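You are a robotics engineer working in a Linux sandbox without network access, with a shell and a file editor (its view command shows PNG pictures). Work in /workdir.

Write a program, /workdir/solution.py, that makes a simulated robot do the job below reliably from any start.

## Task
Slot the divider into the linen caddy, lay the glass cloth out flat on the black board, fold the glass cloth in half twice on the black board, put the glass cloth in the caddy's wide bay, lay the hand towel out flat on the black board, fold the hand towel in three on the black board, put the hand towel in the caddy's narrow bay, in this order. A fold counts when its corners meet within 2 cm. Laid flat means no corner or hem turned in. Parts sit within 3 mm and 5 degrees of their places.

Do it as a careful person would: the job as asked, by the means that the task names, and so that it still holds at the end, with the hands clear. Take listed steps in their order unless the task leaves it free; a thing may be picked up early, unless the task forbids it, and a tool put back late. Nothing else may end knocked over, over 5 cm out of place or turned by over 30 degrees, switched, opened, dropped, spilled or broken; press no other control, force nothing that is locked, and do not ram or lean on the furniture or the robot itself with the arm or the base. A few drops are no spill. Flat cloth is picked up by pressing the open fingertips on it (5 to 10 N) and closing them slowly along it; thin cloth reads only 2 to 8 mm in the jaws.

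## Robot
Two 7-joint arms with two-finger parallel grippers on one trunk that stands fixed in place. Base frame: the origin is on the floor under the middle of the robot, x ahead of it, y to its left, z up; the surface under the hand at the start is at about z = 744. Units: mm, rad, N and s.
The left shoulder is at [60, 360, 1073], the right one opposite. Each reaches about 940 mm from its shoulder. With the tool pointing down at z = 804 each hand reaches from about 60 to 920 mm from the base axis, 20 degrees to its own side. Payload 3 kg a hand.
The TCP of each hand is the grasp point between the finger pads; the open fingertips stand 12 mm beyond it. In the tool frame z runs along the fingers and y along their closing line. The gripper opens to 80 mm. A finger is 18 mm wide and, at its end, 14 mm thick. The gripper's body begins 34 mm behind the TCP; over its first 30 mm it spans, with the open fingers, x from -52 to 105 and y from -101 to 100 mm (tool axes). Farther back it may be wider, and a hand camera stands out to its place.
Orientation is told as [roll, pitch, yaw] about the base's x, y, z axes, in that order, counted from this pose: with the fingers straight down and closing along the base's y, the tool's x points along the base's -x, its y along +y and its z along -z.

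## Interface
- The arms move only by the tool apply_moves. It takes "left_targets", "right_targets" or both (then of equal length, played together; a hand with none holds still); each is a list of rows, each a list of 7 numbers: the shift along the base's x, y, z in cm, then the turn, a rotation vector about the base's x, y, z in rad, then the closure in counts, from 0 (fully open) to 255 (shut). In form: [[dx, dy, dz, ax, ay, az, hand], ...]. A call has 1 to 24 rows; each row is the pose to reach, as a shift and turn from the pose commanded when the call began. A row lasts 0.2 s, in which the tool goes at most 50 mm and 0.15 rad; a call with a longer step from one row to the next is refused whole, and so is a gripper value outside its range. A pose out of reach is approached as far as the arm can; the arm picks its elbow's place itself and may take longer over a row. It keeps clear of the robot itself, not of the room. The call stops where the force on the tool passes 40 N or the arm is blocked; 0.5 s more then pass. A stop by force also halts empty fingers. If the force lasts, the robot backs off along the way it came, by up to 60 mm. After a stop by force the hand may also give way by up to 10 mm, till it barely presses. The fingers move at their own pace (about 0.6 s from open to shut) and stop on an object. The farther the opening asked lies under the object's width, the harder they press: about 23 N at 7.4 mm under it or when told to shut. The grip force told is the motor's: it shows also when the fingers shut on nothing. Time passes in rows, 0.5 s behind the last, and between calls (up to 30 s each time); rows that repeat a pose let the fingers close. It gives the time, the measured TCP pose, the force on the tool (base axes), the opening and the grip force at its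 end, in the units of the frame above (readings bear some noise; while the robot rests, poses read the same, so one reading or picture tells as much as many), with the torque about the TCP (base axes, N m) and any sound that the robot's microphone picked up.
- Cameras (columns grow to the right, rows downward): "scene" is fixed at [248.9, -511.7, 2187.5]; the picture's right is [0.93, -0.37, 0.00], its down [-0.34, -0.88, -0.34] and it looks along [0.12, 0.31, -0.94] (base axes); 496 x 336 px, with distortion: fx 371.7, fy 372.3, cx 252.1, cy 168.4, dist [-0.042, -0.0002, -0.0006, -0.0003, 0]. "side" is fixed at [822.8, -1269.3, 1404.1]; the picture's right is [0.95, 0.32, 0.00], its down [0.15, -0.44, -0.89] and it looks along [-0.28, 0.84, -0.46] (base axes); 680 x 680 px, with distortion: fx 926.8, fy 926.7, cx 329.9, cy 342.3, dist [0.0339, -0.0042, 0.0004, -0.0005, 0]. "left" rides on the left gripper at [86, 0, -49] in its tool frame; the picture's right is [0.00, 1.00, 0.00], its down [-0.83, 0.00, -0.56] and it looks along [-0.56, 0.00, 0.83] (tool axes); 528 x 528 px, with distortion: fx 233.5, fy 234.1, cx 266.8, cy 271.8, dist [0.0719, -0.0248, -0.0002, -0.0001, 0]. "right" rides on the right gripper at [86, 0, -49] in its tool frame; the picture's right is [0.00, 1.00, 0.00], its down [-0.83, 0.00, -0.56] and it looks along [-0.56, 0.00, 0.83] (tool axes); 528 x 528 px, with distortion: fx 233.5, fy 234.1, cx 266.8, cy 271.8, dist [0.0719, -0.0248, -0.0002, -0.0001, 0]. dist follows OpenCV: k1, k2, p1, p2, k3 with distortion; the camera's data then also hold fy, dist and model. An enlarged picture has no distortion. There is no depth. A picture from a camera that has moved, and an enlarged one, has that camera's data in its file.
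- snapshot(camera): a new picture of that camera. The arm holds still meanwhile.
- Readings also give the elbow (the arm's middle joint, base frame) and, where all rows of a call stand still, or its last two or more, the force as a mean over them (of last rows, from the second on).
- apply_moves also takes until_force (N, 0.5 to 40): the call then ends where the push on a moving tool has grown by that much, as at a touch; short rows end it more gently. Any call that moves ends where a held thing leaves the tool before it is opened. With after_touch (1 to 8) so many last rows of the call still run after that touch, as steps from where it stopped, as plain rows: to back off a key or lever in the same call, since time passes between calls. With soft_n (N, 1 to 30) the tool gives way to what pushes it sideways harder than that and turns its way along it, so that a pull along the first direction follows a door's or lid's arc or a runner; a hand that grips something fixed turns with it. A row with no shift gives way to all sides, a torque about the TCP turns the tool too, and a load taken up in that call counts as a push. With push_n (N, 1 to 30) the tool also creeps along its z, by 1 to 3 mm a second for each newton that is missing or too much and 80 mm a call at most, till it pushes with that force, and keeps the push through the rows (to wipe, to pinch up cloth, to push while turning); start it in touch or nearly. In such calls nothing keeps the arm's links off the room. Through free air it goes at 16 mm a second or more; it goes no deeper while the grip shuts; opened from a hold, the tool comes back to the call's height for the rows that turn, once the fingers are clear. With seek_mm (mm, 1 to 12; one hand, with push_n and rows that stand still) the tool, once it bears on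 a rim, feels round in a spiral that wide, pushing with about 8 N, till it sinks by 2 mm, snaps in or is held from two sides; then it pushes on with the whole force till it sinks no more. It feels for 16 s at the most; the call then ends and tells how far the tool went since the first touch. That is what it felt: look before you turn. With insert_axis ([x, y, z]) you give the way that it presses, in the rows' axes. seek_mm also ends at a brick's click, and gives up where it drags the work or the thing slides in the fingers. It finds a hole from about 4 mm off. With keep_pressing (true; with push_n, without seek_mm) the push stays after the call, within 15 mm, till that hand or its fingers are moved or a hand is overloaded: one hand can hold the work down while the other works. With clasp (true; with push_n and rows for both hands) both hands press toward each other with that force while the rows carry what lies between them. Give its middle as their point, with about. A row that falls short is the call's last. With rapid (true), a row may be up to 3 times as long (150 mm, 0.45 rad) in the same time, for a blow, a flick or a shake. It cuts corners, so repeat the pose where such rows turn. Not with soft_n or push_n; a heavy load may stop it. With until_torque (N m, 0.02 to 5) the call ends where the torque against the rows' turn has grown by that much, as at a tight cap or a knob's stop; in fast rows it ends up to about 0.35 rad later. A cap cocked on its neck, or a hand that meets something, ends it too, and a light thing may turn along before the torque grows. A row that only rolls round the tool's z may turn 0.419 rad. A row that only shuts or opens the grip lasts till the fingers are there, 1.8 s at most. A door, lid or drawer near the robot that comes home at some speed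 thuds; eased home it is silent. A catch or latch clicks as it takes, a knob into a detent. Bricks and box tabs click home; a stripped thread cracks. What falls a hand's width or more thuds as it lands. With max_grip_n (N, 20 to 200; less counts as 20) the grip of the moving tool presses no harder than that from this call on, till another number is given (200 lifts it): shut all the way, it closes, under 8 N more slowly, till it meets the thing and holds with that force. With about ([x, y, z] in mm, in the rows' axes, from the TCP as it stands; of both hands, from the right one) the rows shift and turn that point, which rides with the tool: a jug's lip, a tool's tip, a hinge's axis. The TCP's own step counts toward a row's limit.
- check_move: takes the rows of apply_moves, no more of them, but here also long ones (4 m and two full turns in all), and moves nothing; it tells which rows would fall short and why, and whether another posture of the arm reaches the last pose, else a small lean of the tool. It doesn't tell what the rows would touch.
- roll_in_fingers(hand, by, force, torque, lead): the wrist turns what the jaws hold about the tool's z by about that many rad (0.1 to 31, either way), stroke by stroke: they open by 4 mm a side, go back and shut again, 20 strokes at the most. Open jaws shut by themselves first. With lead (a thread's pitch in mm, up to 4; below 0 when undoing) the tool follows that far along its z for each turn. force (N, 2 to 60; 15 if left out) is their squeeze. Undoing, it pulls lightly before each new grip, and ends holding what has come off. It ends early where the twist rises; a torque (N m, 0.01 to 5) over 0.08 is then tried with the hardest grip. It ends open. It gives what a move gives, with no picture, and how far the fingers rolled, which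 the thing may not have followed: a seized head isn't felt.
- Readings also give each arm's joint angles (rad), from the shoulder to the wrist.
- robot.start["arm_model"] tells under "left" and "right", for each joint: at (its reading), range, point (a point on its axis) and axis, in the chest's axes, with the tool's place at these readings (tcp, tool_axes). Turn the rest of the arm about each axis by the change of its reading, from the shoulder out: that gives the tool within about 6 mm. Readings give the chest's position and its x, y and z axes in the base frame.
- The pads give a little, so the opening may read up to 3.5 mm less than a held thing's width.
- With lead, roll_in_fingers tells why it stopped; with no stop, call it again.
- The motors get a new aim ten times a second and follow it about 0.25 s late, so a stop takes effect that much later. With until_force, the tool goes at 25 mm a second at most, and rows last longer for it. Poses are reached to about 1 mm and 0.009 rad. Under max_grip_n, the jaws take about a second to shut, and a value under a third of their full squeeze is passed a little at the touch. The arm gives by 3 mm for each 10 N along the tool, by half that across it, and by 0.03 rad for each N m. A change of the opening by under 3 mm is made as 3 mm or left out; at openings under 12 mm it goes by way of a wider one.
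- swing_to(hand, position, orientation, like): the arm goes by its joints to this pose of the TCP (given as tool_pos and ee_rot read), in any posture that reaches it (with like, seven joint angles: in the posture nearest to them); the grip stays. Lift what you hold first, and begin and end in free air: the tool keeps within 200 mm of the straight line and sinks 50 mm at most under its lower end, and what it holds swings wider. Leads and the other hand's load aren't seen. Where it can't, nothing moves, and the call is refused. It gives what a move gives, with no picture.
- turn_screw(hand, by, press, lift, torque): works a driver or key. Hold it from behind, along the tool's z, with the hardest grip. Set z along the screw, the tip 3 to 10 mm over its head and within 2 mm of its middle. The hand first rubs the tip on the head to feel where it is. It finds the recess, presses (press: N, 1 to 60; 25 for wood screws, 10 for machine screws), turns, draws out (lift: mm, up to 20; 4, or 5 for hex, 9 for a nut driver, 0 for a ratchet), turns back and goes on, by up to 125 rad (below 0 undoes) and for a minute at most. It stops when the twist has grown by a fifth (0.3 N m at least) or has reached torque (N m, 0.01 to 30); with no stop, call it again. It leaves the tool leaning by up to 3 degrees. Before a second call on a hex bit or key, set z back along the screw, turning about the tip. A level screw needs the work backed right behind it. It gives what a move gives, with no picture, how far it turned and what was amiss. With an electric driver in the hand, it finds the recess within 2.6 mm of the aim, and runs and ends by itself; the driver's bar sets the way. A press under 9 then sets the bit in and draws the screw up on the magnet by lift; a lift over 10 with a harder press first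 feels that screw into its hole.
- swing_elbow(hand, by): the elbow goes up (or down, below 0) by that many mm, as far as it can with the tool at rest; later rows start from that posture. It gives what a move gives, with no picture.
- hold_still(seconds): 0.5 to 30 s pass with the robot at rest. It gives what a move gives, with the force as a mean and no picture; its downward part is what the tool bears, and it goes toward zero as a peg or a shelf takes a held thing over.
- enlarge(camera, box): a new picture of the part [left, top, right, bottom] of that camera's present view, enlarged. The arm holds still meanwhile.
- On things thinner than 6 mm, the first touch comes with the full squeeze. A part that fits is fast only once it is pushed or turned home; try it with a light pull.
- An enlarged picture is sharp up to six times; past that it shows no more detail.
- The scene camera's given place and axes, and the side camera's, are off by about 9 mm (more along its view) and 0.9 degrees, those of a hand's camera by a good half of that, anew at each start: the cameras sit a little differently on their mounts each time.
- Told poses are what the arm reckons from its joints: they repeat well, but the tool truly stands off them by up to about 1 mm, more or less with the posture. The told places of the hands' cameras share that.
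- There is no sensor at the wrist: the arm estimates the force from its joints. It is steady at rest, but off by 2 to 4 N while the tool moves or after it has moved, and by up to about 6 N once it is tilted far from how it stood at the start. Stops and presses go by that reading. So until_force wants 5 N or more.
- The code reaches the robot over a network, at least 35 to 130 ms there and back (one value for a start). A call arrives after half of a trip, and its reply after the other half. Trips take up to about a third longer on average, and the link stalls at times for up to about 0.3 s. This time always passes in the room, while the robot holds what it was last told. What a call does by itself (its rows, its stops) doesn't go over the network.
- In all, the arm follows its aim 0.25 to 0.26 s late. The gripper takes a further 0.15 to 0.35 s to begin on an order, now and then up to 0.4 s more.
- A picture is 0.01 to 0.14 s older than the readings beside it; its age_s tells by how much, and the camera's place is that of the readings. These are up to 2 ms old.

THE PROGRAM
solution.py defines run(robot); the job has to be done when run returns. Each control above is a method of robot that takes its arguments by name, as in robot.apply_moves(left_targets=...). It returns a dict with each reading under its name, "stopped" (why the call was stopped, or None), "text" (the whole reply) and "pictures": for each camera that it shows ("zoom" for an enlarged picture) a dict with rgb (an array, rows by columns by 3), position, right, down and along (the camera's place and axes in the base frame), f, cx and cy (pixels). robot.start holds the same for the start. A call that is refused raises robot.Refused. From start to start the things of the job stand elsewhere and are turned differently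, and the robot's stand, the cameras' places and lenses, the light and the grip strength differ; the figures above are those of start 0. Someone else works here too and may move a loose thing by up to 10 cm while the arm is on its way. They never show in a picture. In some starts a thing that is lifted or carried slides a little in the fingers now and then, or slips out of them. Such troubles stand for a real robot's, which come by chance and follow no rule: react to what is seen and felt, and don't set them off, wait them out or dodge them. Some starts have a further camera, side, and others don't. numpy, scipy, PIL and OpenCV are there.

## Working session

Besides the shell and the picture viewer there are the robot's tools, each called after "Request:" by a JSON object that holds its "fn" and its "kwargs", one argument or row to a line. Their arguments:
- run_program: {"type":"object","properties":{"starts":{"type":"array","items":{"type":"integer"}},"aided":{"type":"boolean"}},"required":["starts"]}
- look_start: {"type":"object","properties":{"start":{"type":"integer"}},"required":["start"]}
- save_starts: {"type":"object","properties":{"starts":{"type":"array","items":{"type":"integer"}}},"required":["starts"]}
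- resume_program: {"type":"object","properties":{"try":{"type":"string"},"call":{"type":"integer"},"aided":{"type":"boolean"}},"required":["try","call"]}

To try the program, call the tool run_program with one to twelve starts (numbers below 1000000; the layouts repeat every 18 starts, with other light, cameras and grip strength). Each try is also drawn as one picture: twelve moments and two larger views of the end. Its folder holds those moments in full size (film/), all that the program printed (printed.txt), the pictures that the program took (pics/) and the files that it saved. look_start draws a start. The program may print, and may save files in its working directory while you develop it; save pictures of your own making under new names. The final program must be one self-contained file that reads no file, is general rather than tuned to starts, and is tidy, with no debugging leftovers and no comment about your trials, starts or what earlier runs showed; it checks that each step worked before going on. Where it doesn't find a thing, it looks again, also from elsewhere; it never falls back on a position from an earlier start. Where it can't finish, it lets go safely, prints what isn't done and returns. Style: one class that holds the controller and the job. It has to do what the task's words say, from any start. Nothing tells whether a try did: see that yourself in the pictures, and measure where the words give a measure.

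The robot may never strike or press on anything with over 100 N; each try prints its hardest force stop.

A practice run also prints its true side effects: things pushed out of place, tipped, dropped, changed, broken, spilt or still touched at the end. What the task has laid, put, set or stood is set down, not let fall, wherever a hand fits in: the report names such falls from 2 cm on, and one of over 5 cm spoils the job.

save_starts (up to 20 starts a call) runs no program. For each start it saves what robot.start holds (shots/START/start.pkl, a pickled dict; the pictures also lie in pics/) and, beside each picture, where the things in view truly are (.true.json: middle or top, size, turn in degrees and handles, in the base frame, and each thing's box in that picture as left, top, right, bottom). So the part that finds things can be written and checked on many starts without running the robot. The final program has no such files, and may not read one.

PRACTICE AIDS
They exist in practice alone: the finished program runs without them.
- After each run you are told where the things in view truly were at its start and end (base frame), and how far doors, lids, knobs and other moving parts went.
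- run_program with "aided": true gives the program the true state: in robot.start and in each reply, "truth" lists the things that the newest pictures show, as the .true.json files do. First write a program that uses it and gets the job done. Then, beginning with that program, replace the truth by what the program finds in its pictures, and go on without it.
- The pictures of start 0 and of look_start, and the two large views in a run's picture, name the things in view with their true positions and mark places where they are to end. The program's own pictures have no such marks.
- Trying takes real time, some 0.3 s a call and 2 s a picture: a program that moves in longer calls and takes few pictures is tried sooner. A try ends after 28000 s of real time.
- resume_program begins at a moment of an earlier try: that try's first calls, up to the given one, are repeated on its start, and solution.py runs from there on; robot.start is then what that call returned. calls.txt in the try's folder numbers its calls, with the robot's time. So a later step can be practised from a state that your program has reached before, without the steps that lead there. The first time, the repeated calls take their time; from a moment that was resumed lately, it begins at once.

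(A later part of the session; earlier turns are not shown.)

```bash
cd /workdir; wc -l src/*.py; cat src/a_head.py src/e_pinch.py
```

```text
   172 src/a_head.py
   310 src/b1_view.py
   180 src/b2_cloth.py
   275 src/c_motion.py
   132 src/d_look.py
   166 src/d_z_divider.py
    71 src/dev.py
   176 src/e_pinch.py
   290 src/f_spread.py
   172 src/g_fold.py
   104 src/h_stow.py
    50 src/i_job.py
     4 src/z_run.py
  2102 total
"""Fit a linen caddy's divider, then spread, fold and stow a glass cloth and a hand towel.

Lengths are in mm, angles in rad, places in the robot's base frame.
"""
from collections import namedtuple
from itertools import combinations, product

import cv2
import numpy as np
from scipy import ndimage
from scipy.optimize import least_squares
from scipy.spatial.transform import Rotation

STEPS = ("slot the divider into the caddy", "lay the glass cloth out flat", "fold the glass cloth in half twice",
         "put the glass cloth in the wide bay", "lay the hand towel out flat", "fold the hand towel in three",
         "put the hand towel in the narrow bay")

HANDS = ("left", "right")
SIDE = {"left": 1.0, "right": -1.0}
OTHER = {"left": "right", "right": "left"}
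TOOL_DOWN = np.diag([-1.0, 1.0, -1.0])
UP = np.array([0.0, 0.0, 1.0])
ROUND = np.array([[np.cos(k * np.pi / 8), np.sin(k * np.pi / 8)] for k in range(16)])

# The arm.
UPPER_ARM, FOREARM, WRIST_OFFSET, HAND_LENGTH = 326.6, 392.8, 88.0, 207.0
WRIST_FAR, WRIST_NEAR, WRIST_OUT = 709.0, 205.0, 145.0
YAW_RANGE = (-3.45, 1.9)                # of the left tool against its arm; mirrored on the right
FINGERTIP = 12.0                        # beyond the TCP
FINGER = 14.0                           # thick
GIVE = 0.3                              # mm for each N along the tool
CAMERA_MOUNT = np.array([86.0, 0.0, -48.0])
FINGER_ROW, PALM_ROW = 0.22, 0.68       # a hand's own parts show below these slopes in its picture
HAND_SPHERES = np.array([[0, 0, -250, 50], [0, 0, -200, 50], [0, 0, -150, 48], [0, 0, -110, 50], [0, 0, -65, 36],
                         [42, -42, -130, 32], [-38, 0, -95, 24], [0, 40, -65, 36], [0, -40, -65, 36],
                         [0, 76, -65, 34], [0, -76, -65, 34], [88, 0, -55, 28], [0, 18, -5, 18], [0, -18, -5, 18]], float)
UNDERSIDE = np.array([[x, y, -34.0] for x in (-52, -10, 34) for y in np.linspace(-101, 101, 15)]
                     + [[x, y, -34.0] for x in (66, 86, 105) for y in (-22, 0, 22)])    # of gripper and camera

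# The workplace.
BOARD_Z, TABLE_Z = 744.0, 740.0
RIM_Z, CADDY_FLOOR_Z, CADDY_WALL = 795.0, 746.0, 8.0
CADDY_SIZE = np.array([306.0, 374.0])
SLOT_OFFSET = 23.0                      # from the caddy's middle
DIVIDER_SIZE, DIVIDER_HEIGHT = np.array([288.0, 12.0]), 52.0

# Handling.
TRAVEL_Z = 890.0
BETWEEN_HANDS = np.array([520.0, 0.0])   # where both hands work best together
ARM_GAP = 22.0                          # kept between the arms
HEM_INSET = 12.0                        # a corner is pinched so far along its hem
CREASE_INSET = 33.0                     # and so far if it lies on a crease, which a pinch would kink
HEM_SLACK = 1.5                         # each hand gives so much, as a taut hem snaps aside when let go
HEM_LIP = 29.0                          # the strip along a pinched hem that stands upright in the fingers
HEM_FOOT = 15.0                         # how far that strip stands out under the fingertips
HEM_THROW = {2: 24.0, 3: 31.0, 4: 16.0}  # how far ahead of the fingers a hem comes to lie, by the layers of the fold
DOUBLE_BITE = 28.0                      # so much is taken of two hems at once
SKIM = 0.45                             # the finger beside a hem passes so high over the board
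RIDGE = 60.0                            # so much of a folded cloth's end is pinched up to carry it
PINCH_DRAW = 8.0                        # closing draws the cloth so far toward the pinch
PINCH_PUSH = 7.5                        # N
HANDS_APART = 135.0                     # along a divider that one hand passes to the other
DIVIDER_BITE = 13.0                     # the TCP under the divider's top

# A cloth: its sides, how thick one layer is, how much of a hem the fingers take, and its layers once folded.
Cloth = namedtuple("Cloth", "name long short layer bite layers")
GLASS_CLOTH = Cloth("glass cloth", 427.0, 309.0, 2.0, 26.0, 4)
HAND_TOWEL = Cloth("hand towel", 354.0, 244.0, 3.7, 27.0, 3)

# A tool pose: TCP, turn about the vertical, opening, and lean (a rotation vector; None: as reach needs).
Pose = namedtuple("Pose", "at yaw opening lean", defaults=(None, None, None))

# A tip of a cloth's outline: its place, the ways along its two edges, the angle between these, how much
# it looks like a corner that lies open, how much is missing of such a corner, and how often it has been tried.
Tip = namedtuple("Tip", "at edges angle square blunt misses", defaults=(0.0, 0.0))

# A planned hang: how awkward it is, the tips, their nips and poses, the stages up and down, the place with its
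# first side toward the held hem, and whether the cloth is turned over.
Hang = namedtuple("Hang", "cost tips nips poses up down place flips")

# A planned fold: how awkward it is, the corners that move, their nips and poses, the stages that lift them,
# the arch that follows, the corners that stay, and the footprint and the layers that result.
Fold = namedtuple("Fold", "cost near nips poses up arch far after layers")

# A planned carry of a folded cloth: how awkward it is, the packet with its first side toward the end that is
# held, the nip and its pose, the stages that lift it, and the direction and yaw with which it is laid down.
Carry = namedtuple("Carry", "cost packet nips poses up way yaw")


class Trouble(Exception):
    """A step did not work."""


def unit(v):
    v = np.asarray(v, float)
    return v / max(np.linalg.norm(v), 1e-9)


def heading(angle):
    return np.array([np.cos(angle), np.sin(angle)])


def angle_of(v):
    return float(np.arctan2(v[1], v[0]))


def normal_of(v):
    return np.array([-v[1], v[0]])


def wrap(angle, period=2 * np.pi):
    return (angle + period / 2) % period - period / 2


def count_near(places, xy):
    return sum(np.linalg.norm(place - xy) < 60 for place in places)


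def loft(cloth, layers):
    """How high so many layers of a cloth lie when nothing presses them."""
    return (1.8 * layers - 0.6) * cloth.layer


def at_height(xy, z):
    return np.array([xy[0], xy[1], z], float)


def turn(vector):
    return cv2.Rodrigues(np.asarray(vector, float))[0]


def turn_between(first, second):
    return Rotation.from_matrix(second @ first.T).as_rotvec()


def tool_axes(yaw, lean):
    return turn(lean) @ turn(yaw * UP) @ TOOL_DOWN


def lean_toward(way):
    """The lean that points the fingers toward a level direction, by as many rad as that is long."""
    return at_height(-normal_of(way), 0.0)


def fingertips(pose):
    return pose.at + FINGERTIP * tool_axes(pose.yaw, pose.lean)[:, 2]


class Nip(namedtuple("Nip", "at closing opening dip cost astride", defaults=(0.0, 0.0, False))):
    """A way to pinch cloth: where, along what line and from what opening the fingers close, by what angle the
    finger behind dips under the one ahead, how much less it is liked than the best way, and whether both
    fingers stand beside the cloth."""

    @staticmethod
    def at_edge(at, inward, bite, thickness, gap=9.0):
        """One finger on the cloth and one beside it, which turns the edge up between them."""
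        return Nip(at + (bite - gap) / 2 * inward, inward, bite + gap, (thickness + 1) / (bite + gap + FINGER))

    def fingers(self):
        return self.at + np.outer((1, -1), self.closing) * (self.opening + FINGER) / 2


class Arch(namedtuple("Arch", "goals way rise yaws peek")):
    """The way of two hands over a fold: where the fingertips end, the direction, the height, the yaws, and by
    how much the hands lean on the way so as to see ahead."""

    def moved(self, shifts):
        """The arch with its two goals shifted, but as far apart as before."""
        left, right = (self.goals[hand] + at_height(shift, 0.0) for hand, shift in zip(HANDS, shifts))
        half = unit(left - right) * np.linalg.norm(self.goals["left"] - self.goals["right"]) / 2
        return self._replace(goals={hand: (left + right) / 2 + SIDE[hand] * half for hand in HANDS})


    # ------------------------------------------------------------------ pinching cloth

    def surface(self, nip):
        """The height of what lies under the higher of the two fingers."""
        return self.level(nip.fingers(), 9.0)

    def nips(self, cloth, outline, tip, toward=(0.0, 0.0)):
        """The ways to pinch a tip of the cloth; toward is where the other hand will hold it."""
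        inward = unit(tip.edges[0] + tip.edges[1])
        nips = []
        if tip.square > 0.4:
            for along, across in (tip.edges, tip.edges[::-1]):
                nip = Nip.at_edge(tip.at + (HEM_INSET + tip.blunt) * along, across, cloth.bite + 5 * tip.misses, cloth.layer)
                nips.append(nip._replace(cost=0.7 * tip.misses))
        for skew in (0.0, 0.4, -0.4, 0.8, -0.8):
            closing = heading(angle_of(inward) + np.pi / 2 + skew)
            cost = 0.5 * abs(skew) + 2.0 * (tip.square > 0.4)
            for depth in (32.0, 24.0):
                low, high = outline.span(tip.at + depth * inward, closing)
                if high - low < 68:
                    at = tip.at + depth * inward + (low + high) / 2 * closing
                    nips.append(Nip(at, closing, min(high - low + 24, 80.0), 0.0, cost + 0.5 * tip.misses, True))
                    break
            if high - low > 50:
                nips.append(Nip(tip.at + 36 * inward, closing, 54.0, 0.0, cost + 0.3))
        for nip in nips:
            crowded = self.heap is not None and self.heap.outside(nip.fingers()).min() < 25
            stepped = self.board.outside(nip.fingers()).prod() < 0
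            yield nip._replace(cost=nip.cost + 8.0 * crowded + 1.2 * stepped + 0.7 * (nip.closing @ toward) ** 2)

    def pinch_stances(self, nips, thickness):
        """Every set of poses in which the hands can make these nips, each with how awkward it is."""
        points = {h: at_height(nip.at, self.surface(nip) + thickness) for h, nip in nips.items()}
        dips = {h: lean_toward(nip.dip * nip.closing) for h, nip in nips.items()}
        for yaws in product(*(self.yaws(h, nip.at, angle_of(nip.closing) - np.pi / 2) for h, nip in nips.items())):
            poses = self.stance(points, dict(zip(nips, yaws)), dips)
            if poses:
                yield sum(nips[h].cost + 2 * np.linalg.norm(poses[h].lean - dips[h]) for h in nips), poses

    def holds(self, hand):
        return self.opening[hand] == 0 and self.width(hand) > 0.45

    @staticmethod
    def over(nips, poses, height):
        """The poses with the open fingertips a height over their nips."""
        return {h: p._replace(at=p.at + (height + 9 * np.linalg.norm(p.lean)) * UP, opening=nips[h].opening)
                for h, p in poses.items()}

    def bear(self, hands, rows=3):
        """Let the fingertips sink till they press on something."""
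        for _ in range(5):
            if min(map(self.push, hands)) > 4.5 and min(self.sunk[h] for h in hands) > 0:
                return
            self.apply({h: self.in_place(h, [self.opening[h]] * rows) for h in hands}, push_n=PINCH_PUSH)

    def press(self, nips, poses, slack):
        """Press the open fingertips down, from slack mm over the poses on.

        False if the hands haven't got there; two hands then keep farther apart the next time.
        """
        if self.move([self.over(nips, poses, slack + 12), self.over(nips, poses, slack)], 30.0) == "fell short":
            self.arm_room += 12.0 * (len(poses) > 1)
            self.log("PRESS FELL SHORT", self.arm_room, self.state["text"][:200])
            self.move([self.shifted(poses, 100 * UP)])
            return False
        self.bear(poses, int(4 + slack / 3))
        return True

    def skimming_tilts(self, nips):
        """Feel how thick the hems are; returns by how much each hand must dip for its finger behind to skim the board."""
        def dip(hand):
            return self.axes(hand)[2, 1] * np.sign(self.axes(hand)[:2, 1] @ nips[hand].closing)

        def level(hand, ahead):
            return fingertips(self.pose(hand))[2] + ahead * dip(hand)

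        floors = {h: level(h, -nip.opening / 2 - FINGER) for h, nip in nips.items() if nip.dip}
        if floors:
            self.apply({h: self.in_place(h, [nips[h].opening] * 3, lean_toward((0.2 * nips[h].dip - dip(h)) * nips[h].closing))
                        for h in floors}, push_n=PINCH_PUSH)
            self.bear(floors)
        steps = {h: level(h, nips[h].opening / 2) - floor for h, floor in floors.items()}
        self.log("felt", {h: (round(floors[h] - self.surface(nips[h]), 1), round(steps[h], 1)) for h in steps})
        return {h: (step - SKIM) / (nips[h].opening + FINGER) - dip(h) for h, step in steps.items()}

    def pinch(self, nips, poses, slack, lift):
        """Press the open fingertips down, close them along the cloth and lift.

        Fingers that stand on the bare board are eased off it, as they would jam.
        Returns whether every hand holds; if not, all have let go again.
        """
        if not self.press(nips, poses, slack):
            return False
        tilts = self.skimming_tilts(nips)
        eased = {h: [(self.tcp(h) + 0.8 * UP, self.axes(h), gap) for gap in [nip.opening] * 2 + [0.0] * 2]
                 for h, nip in nips.items() if nip.astride}
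        if eased:
            self.apply(eased)
        pressed = {h: self.in_place(h, [nip.opening] * 2 + [0.0] * 2, lean_toward(tilts.get(h, 0.0) * nip.closing))
                   for h, nip in nips.items() if not nip.astride}
        if pressed:
            self.apply(pressed, push_n=PINCH_PUSH)
        if max(map(self.width, poses)) > 20:
            self.grip(poses, [0.0])
        self.log("pinched", [(h, nips[h].dip > 0, fingertips(self.pose(h))[2] - self.surface(nips[h]), self.width(h), self.state[h + "_finger_force"], self.force(h)[2]) for h in poses])
        stopped = self.move([self.shifted(poses, lift)])
        self.log("lifted", [self.width(h) for h in poses])
        if not stopped and all(map(self.holds, poses)):
            return True
        self.put_back(nips, poses)
        return False

    def put_back(self, nips, poses):
        """Lower whatever has been pinched up to where it lay, and let go."""
        if any(map(self.holds, poses)):
            self.move([{h: p._replace(at=p.at + at_height(-4 * nips[h].closing * (nips[h].dip > 0), 5)) for h, p in poses.items()}], 24.0)
        self.let_go(poses)

    def shifted(self, hands, shift):
        """The stage in which hands have moved on by a shift without turning."""
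        return {h: self.pose(h)._replace(at=self.tcp(h) + shift) for h in hands}

    def let_go(self, hands, away=(0.0, 0.0), opening=60.0):
        """Open the fingers and draw them off the cloth; a leaning hand rises as they part."""
        rise = max(abs(self.axes(h)[2, 1]) for h in hands) * opening / 2
        if rise > 3:
            self.grip(hands, [max(map(self.width, hands)) + 14])
            self.move([self.shifted(hands, at_height(0.5 * np.asarray(away), rise))])
        self.grip(hands, [opening])
        self.move([self.shifted(hands, at_height(away, height)) for height in (28, 110)])

    @staticmethod
    def raised(poses, opening):
        """The poses raised so that the lower finger of a leaning hand keeps the height of the fingertips' middle."""
        return {h: p._replace(at=p.at + abs(tool_axes(p.yaw, p.lean)[2, 1]) * (opening / 2 + FINGER) * UP) for h, p in poses.items()}

    def lay_hem(self, way, tilted, opening, stroked, pressed=False):
        """Let go of a hem that stands upright under both hands, stroke it over forward and, if asked, press it down.

        The fingers open when they are so far ahead and down as tilted says, and go on to stroked.
        """
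        def stage(ahead, down):
            poses = self.stance({h: fingertips(pose) + at_height(ahead * way, -down) for h, pose in start.items()},
                                {h: pose.yaw for h, pose in start.items()})
            return self.raised(poses or self.shifted(HANDS, 0.0), opening - 2 * FINGER)

        start = {h: self.pose(h) for h in HANDS}
        self.move([stage(*tilted)], 12.0)
        self.dbg("tilted")
        self.grip(HANDS, [opening])
        self.dbg("opened")
        self.move([stage(*stroked)], 12.0)
        self.dbg("stroked")
        if pressed:
            self.bear(HANDS)
        self.move([self.shifted(HANDS, height * UP) for height in (28, 110)])

    def slide(self, start, goal, thickness):
        """Press on a thing, the fingers along its second side, and slide it from one footprint to another."""
        swing, options = wrap(goal.yaw - start.yaw), []
        for hand in HANDS:
            nips = {hand: Nip(start.middle, start.axes[1], 70.0)}
            for cost, poses in self.pinch_stances(nips, thickness):
                end = self.stance({hand: at_height(goal.middle, fingertips(poses[hand])[2])},
                                  {hand: poses[hand].yaw + swing}, {hand: np.zeros(3)})
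                if end:
                    options.append((cost + 2 * np.linalg.norm(end[hand].lean) + 0.05 * abs(end[hand].yaw), hand, nips, poses, end))
        if not options:
            raise Trouble("what has to be slid lies out of reach")
        _, hand, nips, poses, end = min(options, key=lambda option: option[0])
        if not self.travel(self.over(nips, poses, 70)) and self.press(nips, poses, 7.0):
            sunk = (poses[hand].at - self.tcp(hand))[2] + self.sunk[hand]
            self.move([{hand: end[hand]._replace(at=end[hand].at - sunk * UP)}], 20.0, push_n=PINCH_PUSH - 1)
            self.log("slid", fingertips(self.pose(hand)), self.force(hand))
            self.move([self.shifted([hand], 100 * UP)])
```

```bash
cd /workdir; cat src/g_fold.py src/i_job.py
```

```text
    # ------------------------------------------------------------------ folding

    def measure(self, cloth, frame, layers):
        """The outline and the corners of a folded cloth that should have the size of a footprint and lie about there."""
        outline = self.find_cloth(cloth, frame.middle, 380.0, layers)
        corners, blunt = outline.corners(frame.yaw)
        errors = side_lengths(corners) - np.tile(frame.size, 2)
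        self.dbg("measured", outline=outline.points, layers=layers, size=frame.size, errors=errors, blunt=blunt, strays=outline.strays(corners), corners=corners.round().tolist())
        if np.abs(errors * (2, 1, 2, 1)).max() > self.leeway or outline.strays(corners) > self.leeway * 0.4:
            raise Trouble("the %s isn't folded true" % cloth.name)
        return outline, corners

    def approach(self, cloth, outline, plan, wary):
        """Take the hands over their nips; if wary, False where the cloth no longer lies within its outline."""
        if self.travel(self.over(plan.nips, plan.poses, 135)):
            return False
        shown = np.concatenate([outline.edges_shown(self.picture(hand), cloth) for hand in plan.nips])
        self.dbg("pair", shown=np.mean(shown), count=len(shown), nips={h: tuple(n) for h, n in plan.nips.items()})
        return not wary or np.sum(~shown) <= 0.2 * len(shown)

    def shove(self, cloth, frame, layers, toward, plan_next, bar=np.inf):
        """Slide a folded cloth toward a place, as far as the board goes and turned as best suits the next step.

        Returns its new footprint; None, with nothing moved, if the next step wouldn't cost less than a bar there.
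        """
        best = bar, None
        for swing in sorted(np.arange(6, -7, -1) * 0.29, key=abs):
            goal = Frame(self.board.middle, frame.yaw + swing, frame.size)
            room = self.board.size / 2 - 32 - np.abs(self.board.local(goal.corners())).max(axis=0)
            if 0.2 * abs(swing) < best[0] and room.min() >= 0:
                goal = goal._replace(middle=self.board.world(np.clip(self.board.local(toward), -room, room)))
                plans = [plan_next(goal._replace(yaw=goal.yaw + play)) for play in (-0.12, 0.12)]
                cost = 0.2 * abs(swing) + max(plan.cost if plan else np.inf for plan in plans)
                best = (cost, goal) if cost < best[0] - 0.05 else best
        if best[1]:
            self.slide(*(f._replace(middle=f.world((-25, 0))) for f in (frame, best[1])), layers * cloth.layer / 2)
        elif bar == np.inf:
            raise Trouble("the %s can't be brought within reach" % cloth.name)
        return best[1]

    def arch_stages(self, arch):
        """The stages from over the fold down to the goals; None for one out of reach.

        The second is taut and rolls the fold to its place, as lower down a pull would only drag the whole cloth.
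        """
        for back, up in [*arch.rise * np.array([(0.95, 0.85), (0.46, 0.74), (0.24, 0.45)]), (10.0, 15.0), (0.0, 0.0)]:
            points = {h: goal + at_height(-back * arch.way, up) for h, goal in arch.goals.items()}
            yield self.stance(points, arch.yaws, lean=lean_toward(arch.peek * (up > 0) * arch.way))

    def fold_options(self, cloth, near, far, insets, layers, shift):
        """The ways to bring two corners, one for each hand, toward two others so that so many layers result.

        The cloth is lifted whole and its free end laid down where the held one lay, or by a shift further in;
        the hands lay the lower part and come back with the upper. The held hem thus keeps its upper side up
        and drops flat when it is let go. Only the last of three parts is turned over where it lies.
        """
        held, short_of = layers // 2, (cloth.long / 3 + 3) * (cloth.layers - layers == 1)
        span, across = np.mean([far[h] - near[h] for h in HANDS], axis=0), unit(near["left"] - near["right"])
        length, bite, z = np.linalg.norm(span), (cloth.bite, DOUBLE_BITE)[held - 1], loft(cloth, layers)
        throw = HEM_THROW[layers]
        rise, drop = (length - short_of) / 2 - throw - 2, length - bite
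        if layers == 3:
            inward = way = unit(span)
            far, rise, z = {h: far[h] - PINCH_DRAW * way for h in HANDS}, 0.92 * rise, z + HEM_FOOT
            lifts = (34.0, 48.0), (0.7 * rise, z + 0.85 * rise)
        else:
            inward = unit(span - (span @ across) * across)
            way, far, z = -inward, {h: near[h] + shift * inward for h in HANDS}, 0.6 * z + 2.5
            lifts = ((34.0, 48.0), (0.25 * drop, 0.6 * drop), (shift + 20, 0.92 * drop), (shift - 42, drop + 20), (shift - 32, drop - 3),
                     (shift + 93, drop - 45), (shift + drop - rise + 5, rise + 28))
        after = Frame.around([at - back * way for at in far.values() for back in (0, (length + short_of) / 2)], angle_of(way))
        nips = {h: Nip.at_edge(near[h] - SIDE[h] * insets[h] * across, inward, bite, held * cloth.layer, 7.0) for h in HANDS}
        runs = {h: (far[h] - nips[h].at) @ way - short_of - throw for h in HANDS}
        goals = {h: at_height(nips[h].at + runs[h] * way - SIDE[h] * HEM_SLACK * across, BOARD_Z + z) for h in HANDS}
        for cost, poses in self.pinch_stances(nips, held * cloth.layer):
            yaws = {h: poses[h].yaw for h in HANDS}
            arch = Arch(goals, way, rise, yaws, 0.3 * (short_of > 0))
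            beyond = self.stance({h: goals[h] + (at_height(60 * way, -8.0) if layers == 3 else at_height(36 * way, 0.0)) for h in HANDS}, yaws)
            up = beyond and [self.stance({h: at_height(nips[h].at + ahead * inward, BOARD_Z + height) for h in HANDS}, yaws)
                             for ahead, height in lifts]
            if beyond and all(up) and all(self.arch_stages(arch)):
                cost += sum(0.2 * SIDE[h] * heading(yaws[h]) @ across + 0.2 + 2 * np.linalg.norm(beyond[h].lean) for h in HANDS)
                cost += max(60 - min(self.arm_gap(poses), self.arm_gap(beyond)), 0) / 40
                cost += max(self.board.outside(after.corners()).max() + 45, 0) / 100
                yield Fold(cost, near, nips, poses, up, arch, far, after, layers)

    def plan_fold(self, cloth, corners, layers):
        """The best fold into so many layers across the side between the first two corners; None if there is none.

        Before a fold into four layers that side is the crease. A fold into three carries the second corner toward
        the first; any other may go either way.
        """
        insets = np.repeat((CREASE_INSET, HEM_INSET + 8) if layers == 4 else (HEM_INSET, HEM_INSET), 2)
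        ends, options = [[1, 2], [2, 1]] + [[0, 3], [3, 0]] * (layers != 3), []
        for end, shift in product(np.array(ends), (0.0,) if layers == 3 else (0.0, 45.0, 90.0)):
            if abs(wrap(angle_of(corners[end[0]] - corners[end[1]]) - 1.25)) < 1.7:
                near, far, inset = (dict(zip(HANDS, pair)) for pair in (corners[end], corners[end ^ 1], insets[end]))
                options += self.fold_options(cloth, near, far, inset, layers, shift)
        return min(options, key=lambda plan: plan.cost, default=None)

    def stays_behind(self, hand, cloth, plan):
        """Whether a hand that has lifted a corner still sees cloth where that lay."""
        view, inward = self.picture(hand), unit(plan.near[OTHER[hand]] - plan.near[hand])
        patch = plan.near[hand] + np.arange(-4.0, 8.0)[:, None, None] * plan.nips[hand].closing + np.arange(32.0, 52.0)[:, None] * inward
        there, beside = (cloth_shade(view.colours(patch - aside * inward, BOARD_Z), cloth) for aside in (0.0, 66.0))
        self.dbg("behind", hand=hand, shade=np.percentile(there - np.median(beside), [10, 40, 60, 90]).round(2).tolist(), w=self.width(hand), f=self.state[hand + "_finger_force"])
        return np.mean(there > np.median(beside) + 0.4) > 0.4

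    def take_corners(self, cloth, plan):
        """Pinch two corners with all their layers and lift them a little; False if they lie on the board again."""
        if not self.pinch(plan.nips, plan.poses, 4.0, at_height(8 * plan.nips["left"].closing, 25)):
            return False
        self.move(plan.up[:1], 24.0)
        if all(map(self.holds, HANDS)) and not (plan.layers == 4 and any(self.stays_behind(h, cloth, plan) for h in HANDS)):
            return True
        self.put_back(plan.nips, plan.poses)
        return False

    def corner_shift(self, hand, cloth, expected, way, across):
        """How far from where it is expected a hand's camera sees a corner, ahead and to the left; nan if unseen."""
        view = self.picture(hand)
        view.last_row = 0.3
        return corner_seen(view, cloth, self.board, expected, np.array([way, SIDE[hand] * across])) * (1, SIDE[hand])

    def fold(self, cloth, outline, plan, wary):
        """Carry two corners over, steering by the two that stay; False if it hasn't taken them up."""
        if not (self.approach(cloth, outline, plan, wary) and self.take_corners(cloth, plan)):
            return False
        arch, way = plan.arch, plan.arch.way
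        across = normal_of(way) * np.sign(normal_of(way) @ (plan.far["left"] - plan.far["right"]))
        offsets = {h: at_height(plan.far[h], outline.z) - arch.goals[h] for h in HANDS}
        stages = list(self.arch_stages(arch))
        self.move(plan.up[1:4], 34.0)
        self.dbg("taut")
        for look in range(3):
            if not all(map(self.holds, HANDS)) or self.move(stages[look == 1:-1] if look else plan.up[4:] + stages[:1], 24.0):
                raise Trouble("the %s has slipped or caught" % cloth.name)
            seen = np.array([self.corner_shift(h, cloth, arch.goals[h] + offsets[h], way, across) for h in HANDS])
            self.dbg("fold top", seen=seen.tolist())
            ahead, aside = np.nan_to_num(np.where(np.isnan(seen), seen[::-1], seen)).T
            arch = arch.moved(np.outer(ahead, way) + aside.mean() * across)
            stages = [new or old for new, old in zip(self.arch_stages(arch), stages)]
            if look and np.abs(ahead).max() < 12:
                break
        self.move([self.raised(stages[-1], 0.0)], 15.0)
        self.dbg("fold down", way=way, w=[self.width(h) for h in HANDS])
        if plan.layers == 3:
            self.lay_hem(way, (19.0, 8.0), 40.0, (56.0, 8.0))
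        else:
            self.lay_hem(way, (0.0, 0.0), 56.0, (33.0, 0.3 * plan.layers), True)
        self.held = list(plan.after.corners()[::3]) * 3
        return True

    def fold_again(self, cloth, sheet):
        """Make the second fold of a cloth that lies about a footprint, its hems ahead.

        Returns the packet's footprint, with its first side leading to an end that has only hems.
        """
        for attempt in range(8):
            outline, corners = self.measure(cloth, sheet, 2)
            sheet = Frame.through(corners)._replace(size=sheet.size)
            corners = np.roll(corners, int(cloth is GLASS_CLOTH), axis=0)
            plan = self.plan_fold(cloth, corners, cloth.layers) if self.board.outside(corners).max() < -10 else None
            self.log("second fold", plan and plan.cost)
            lying, bar = Frame.through(corners), plan.cost - (2.0 if attempt or cloth is HAND_TOWEL else 0.1) if plan else np.inf
            goal = self.shove(cloth, lying, 2, BETWEEN_HANDS, lambda frame: self.plan_fold(cloth, frame.corners(), cloth.layers), bar)
            if goal:
                sheet = Frame(goal.middle, sheet.yaw + goal.yaw - lying.yaw, sheet.size)
            elif self.fold(cloth, outline, plan, attempt % 3 < 2):
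                return plan.after.facing(sheet.yaw + np.pi / 2 * (cloth is HAND_TOWEL))
        raise Trouble("the %s can't be taken up for its second fold" % cloth.name)

    # ------------------------------------------------------------------ the job

    def release(self):
        """Park the empty hands, and set down whatever the others still hold."""
        holding = list(filter(self.holds, HANDS))
        for hand in set(HANDS).difference(holding):
            if self.tcp(hand)[2] < TRAVEL_Z:
                self.let_go([hand])
            if holding:
                self.move([{hand: self.rest_pose(hand)}])
        if holding:
            self.set_down(holding)

    def put_away(self, cloth, done):
        """Spread, fold and stow a cloth, beginning anew if a step has gone wrong; done counts the steps that hold."""
        near, before = None, len(done)
        for attempt in range(self.rounds):
            del done[before:]
            self.arm_room = ARM_GAP
            try:
                outline, first = self.spread(cloth, near)
                done.append("spread")
                near = outline.middle
                if self.fold(cloth, outline, first, attempt % 3 < 2):
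                    packet = self.fold_again(cloth, first.after)
                    done.append("folded")
                    self.stow(cloth, packet)
                    done.append("stowed")
                    return
            except (Trouble, self.robot.Refused) as trouble:
                self.log("TROUBLE", trouble)
                near = None
                self.release()
        raise Trouble("the %s has been tried %d times" % (cloth.name, attempt + 1))

    def work(self):
        done = []
        try:
            self.find_workplace()
            self.fit_divider()
            done.append("fitted")
            for cloth in (GLASS_CLOTH, HAND_TOWEL):
                self.heap = None
                self.put_away(cloth, done)
            self.travel({})
        except (Trouble, self.robot.Refused) as trouble:
            print("Stopped because %s. Not done: %s." % (trouble, "; ".join(STEPS[len(done):])))
            self.release()
            self.travel({})
```

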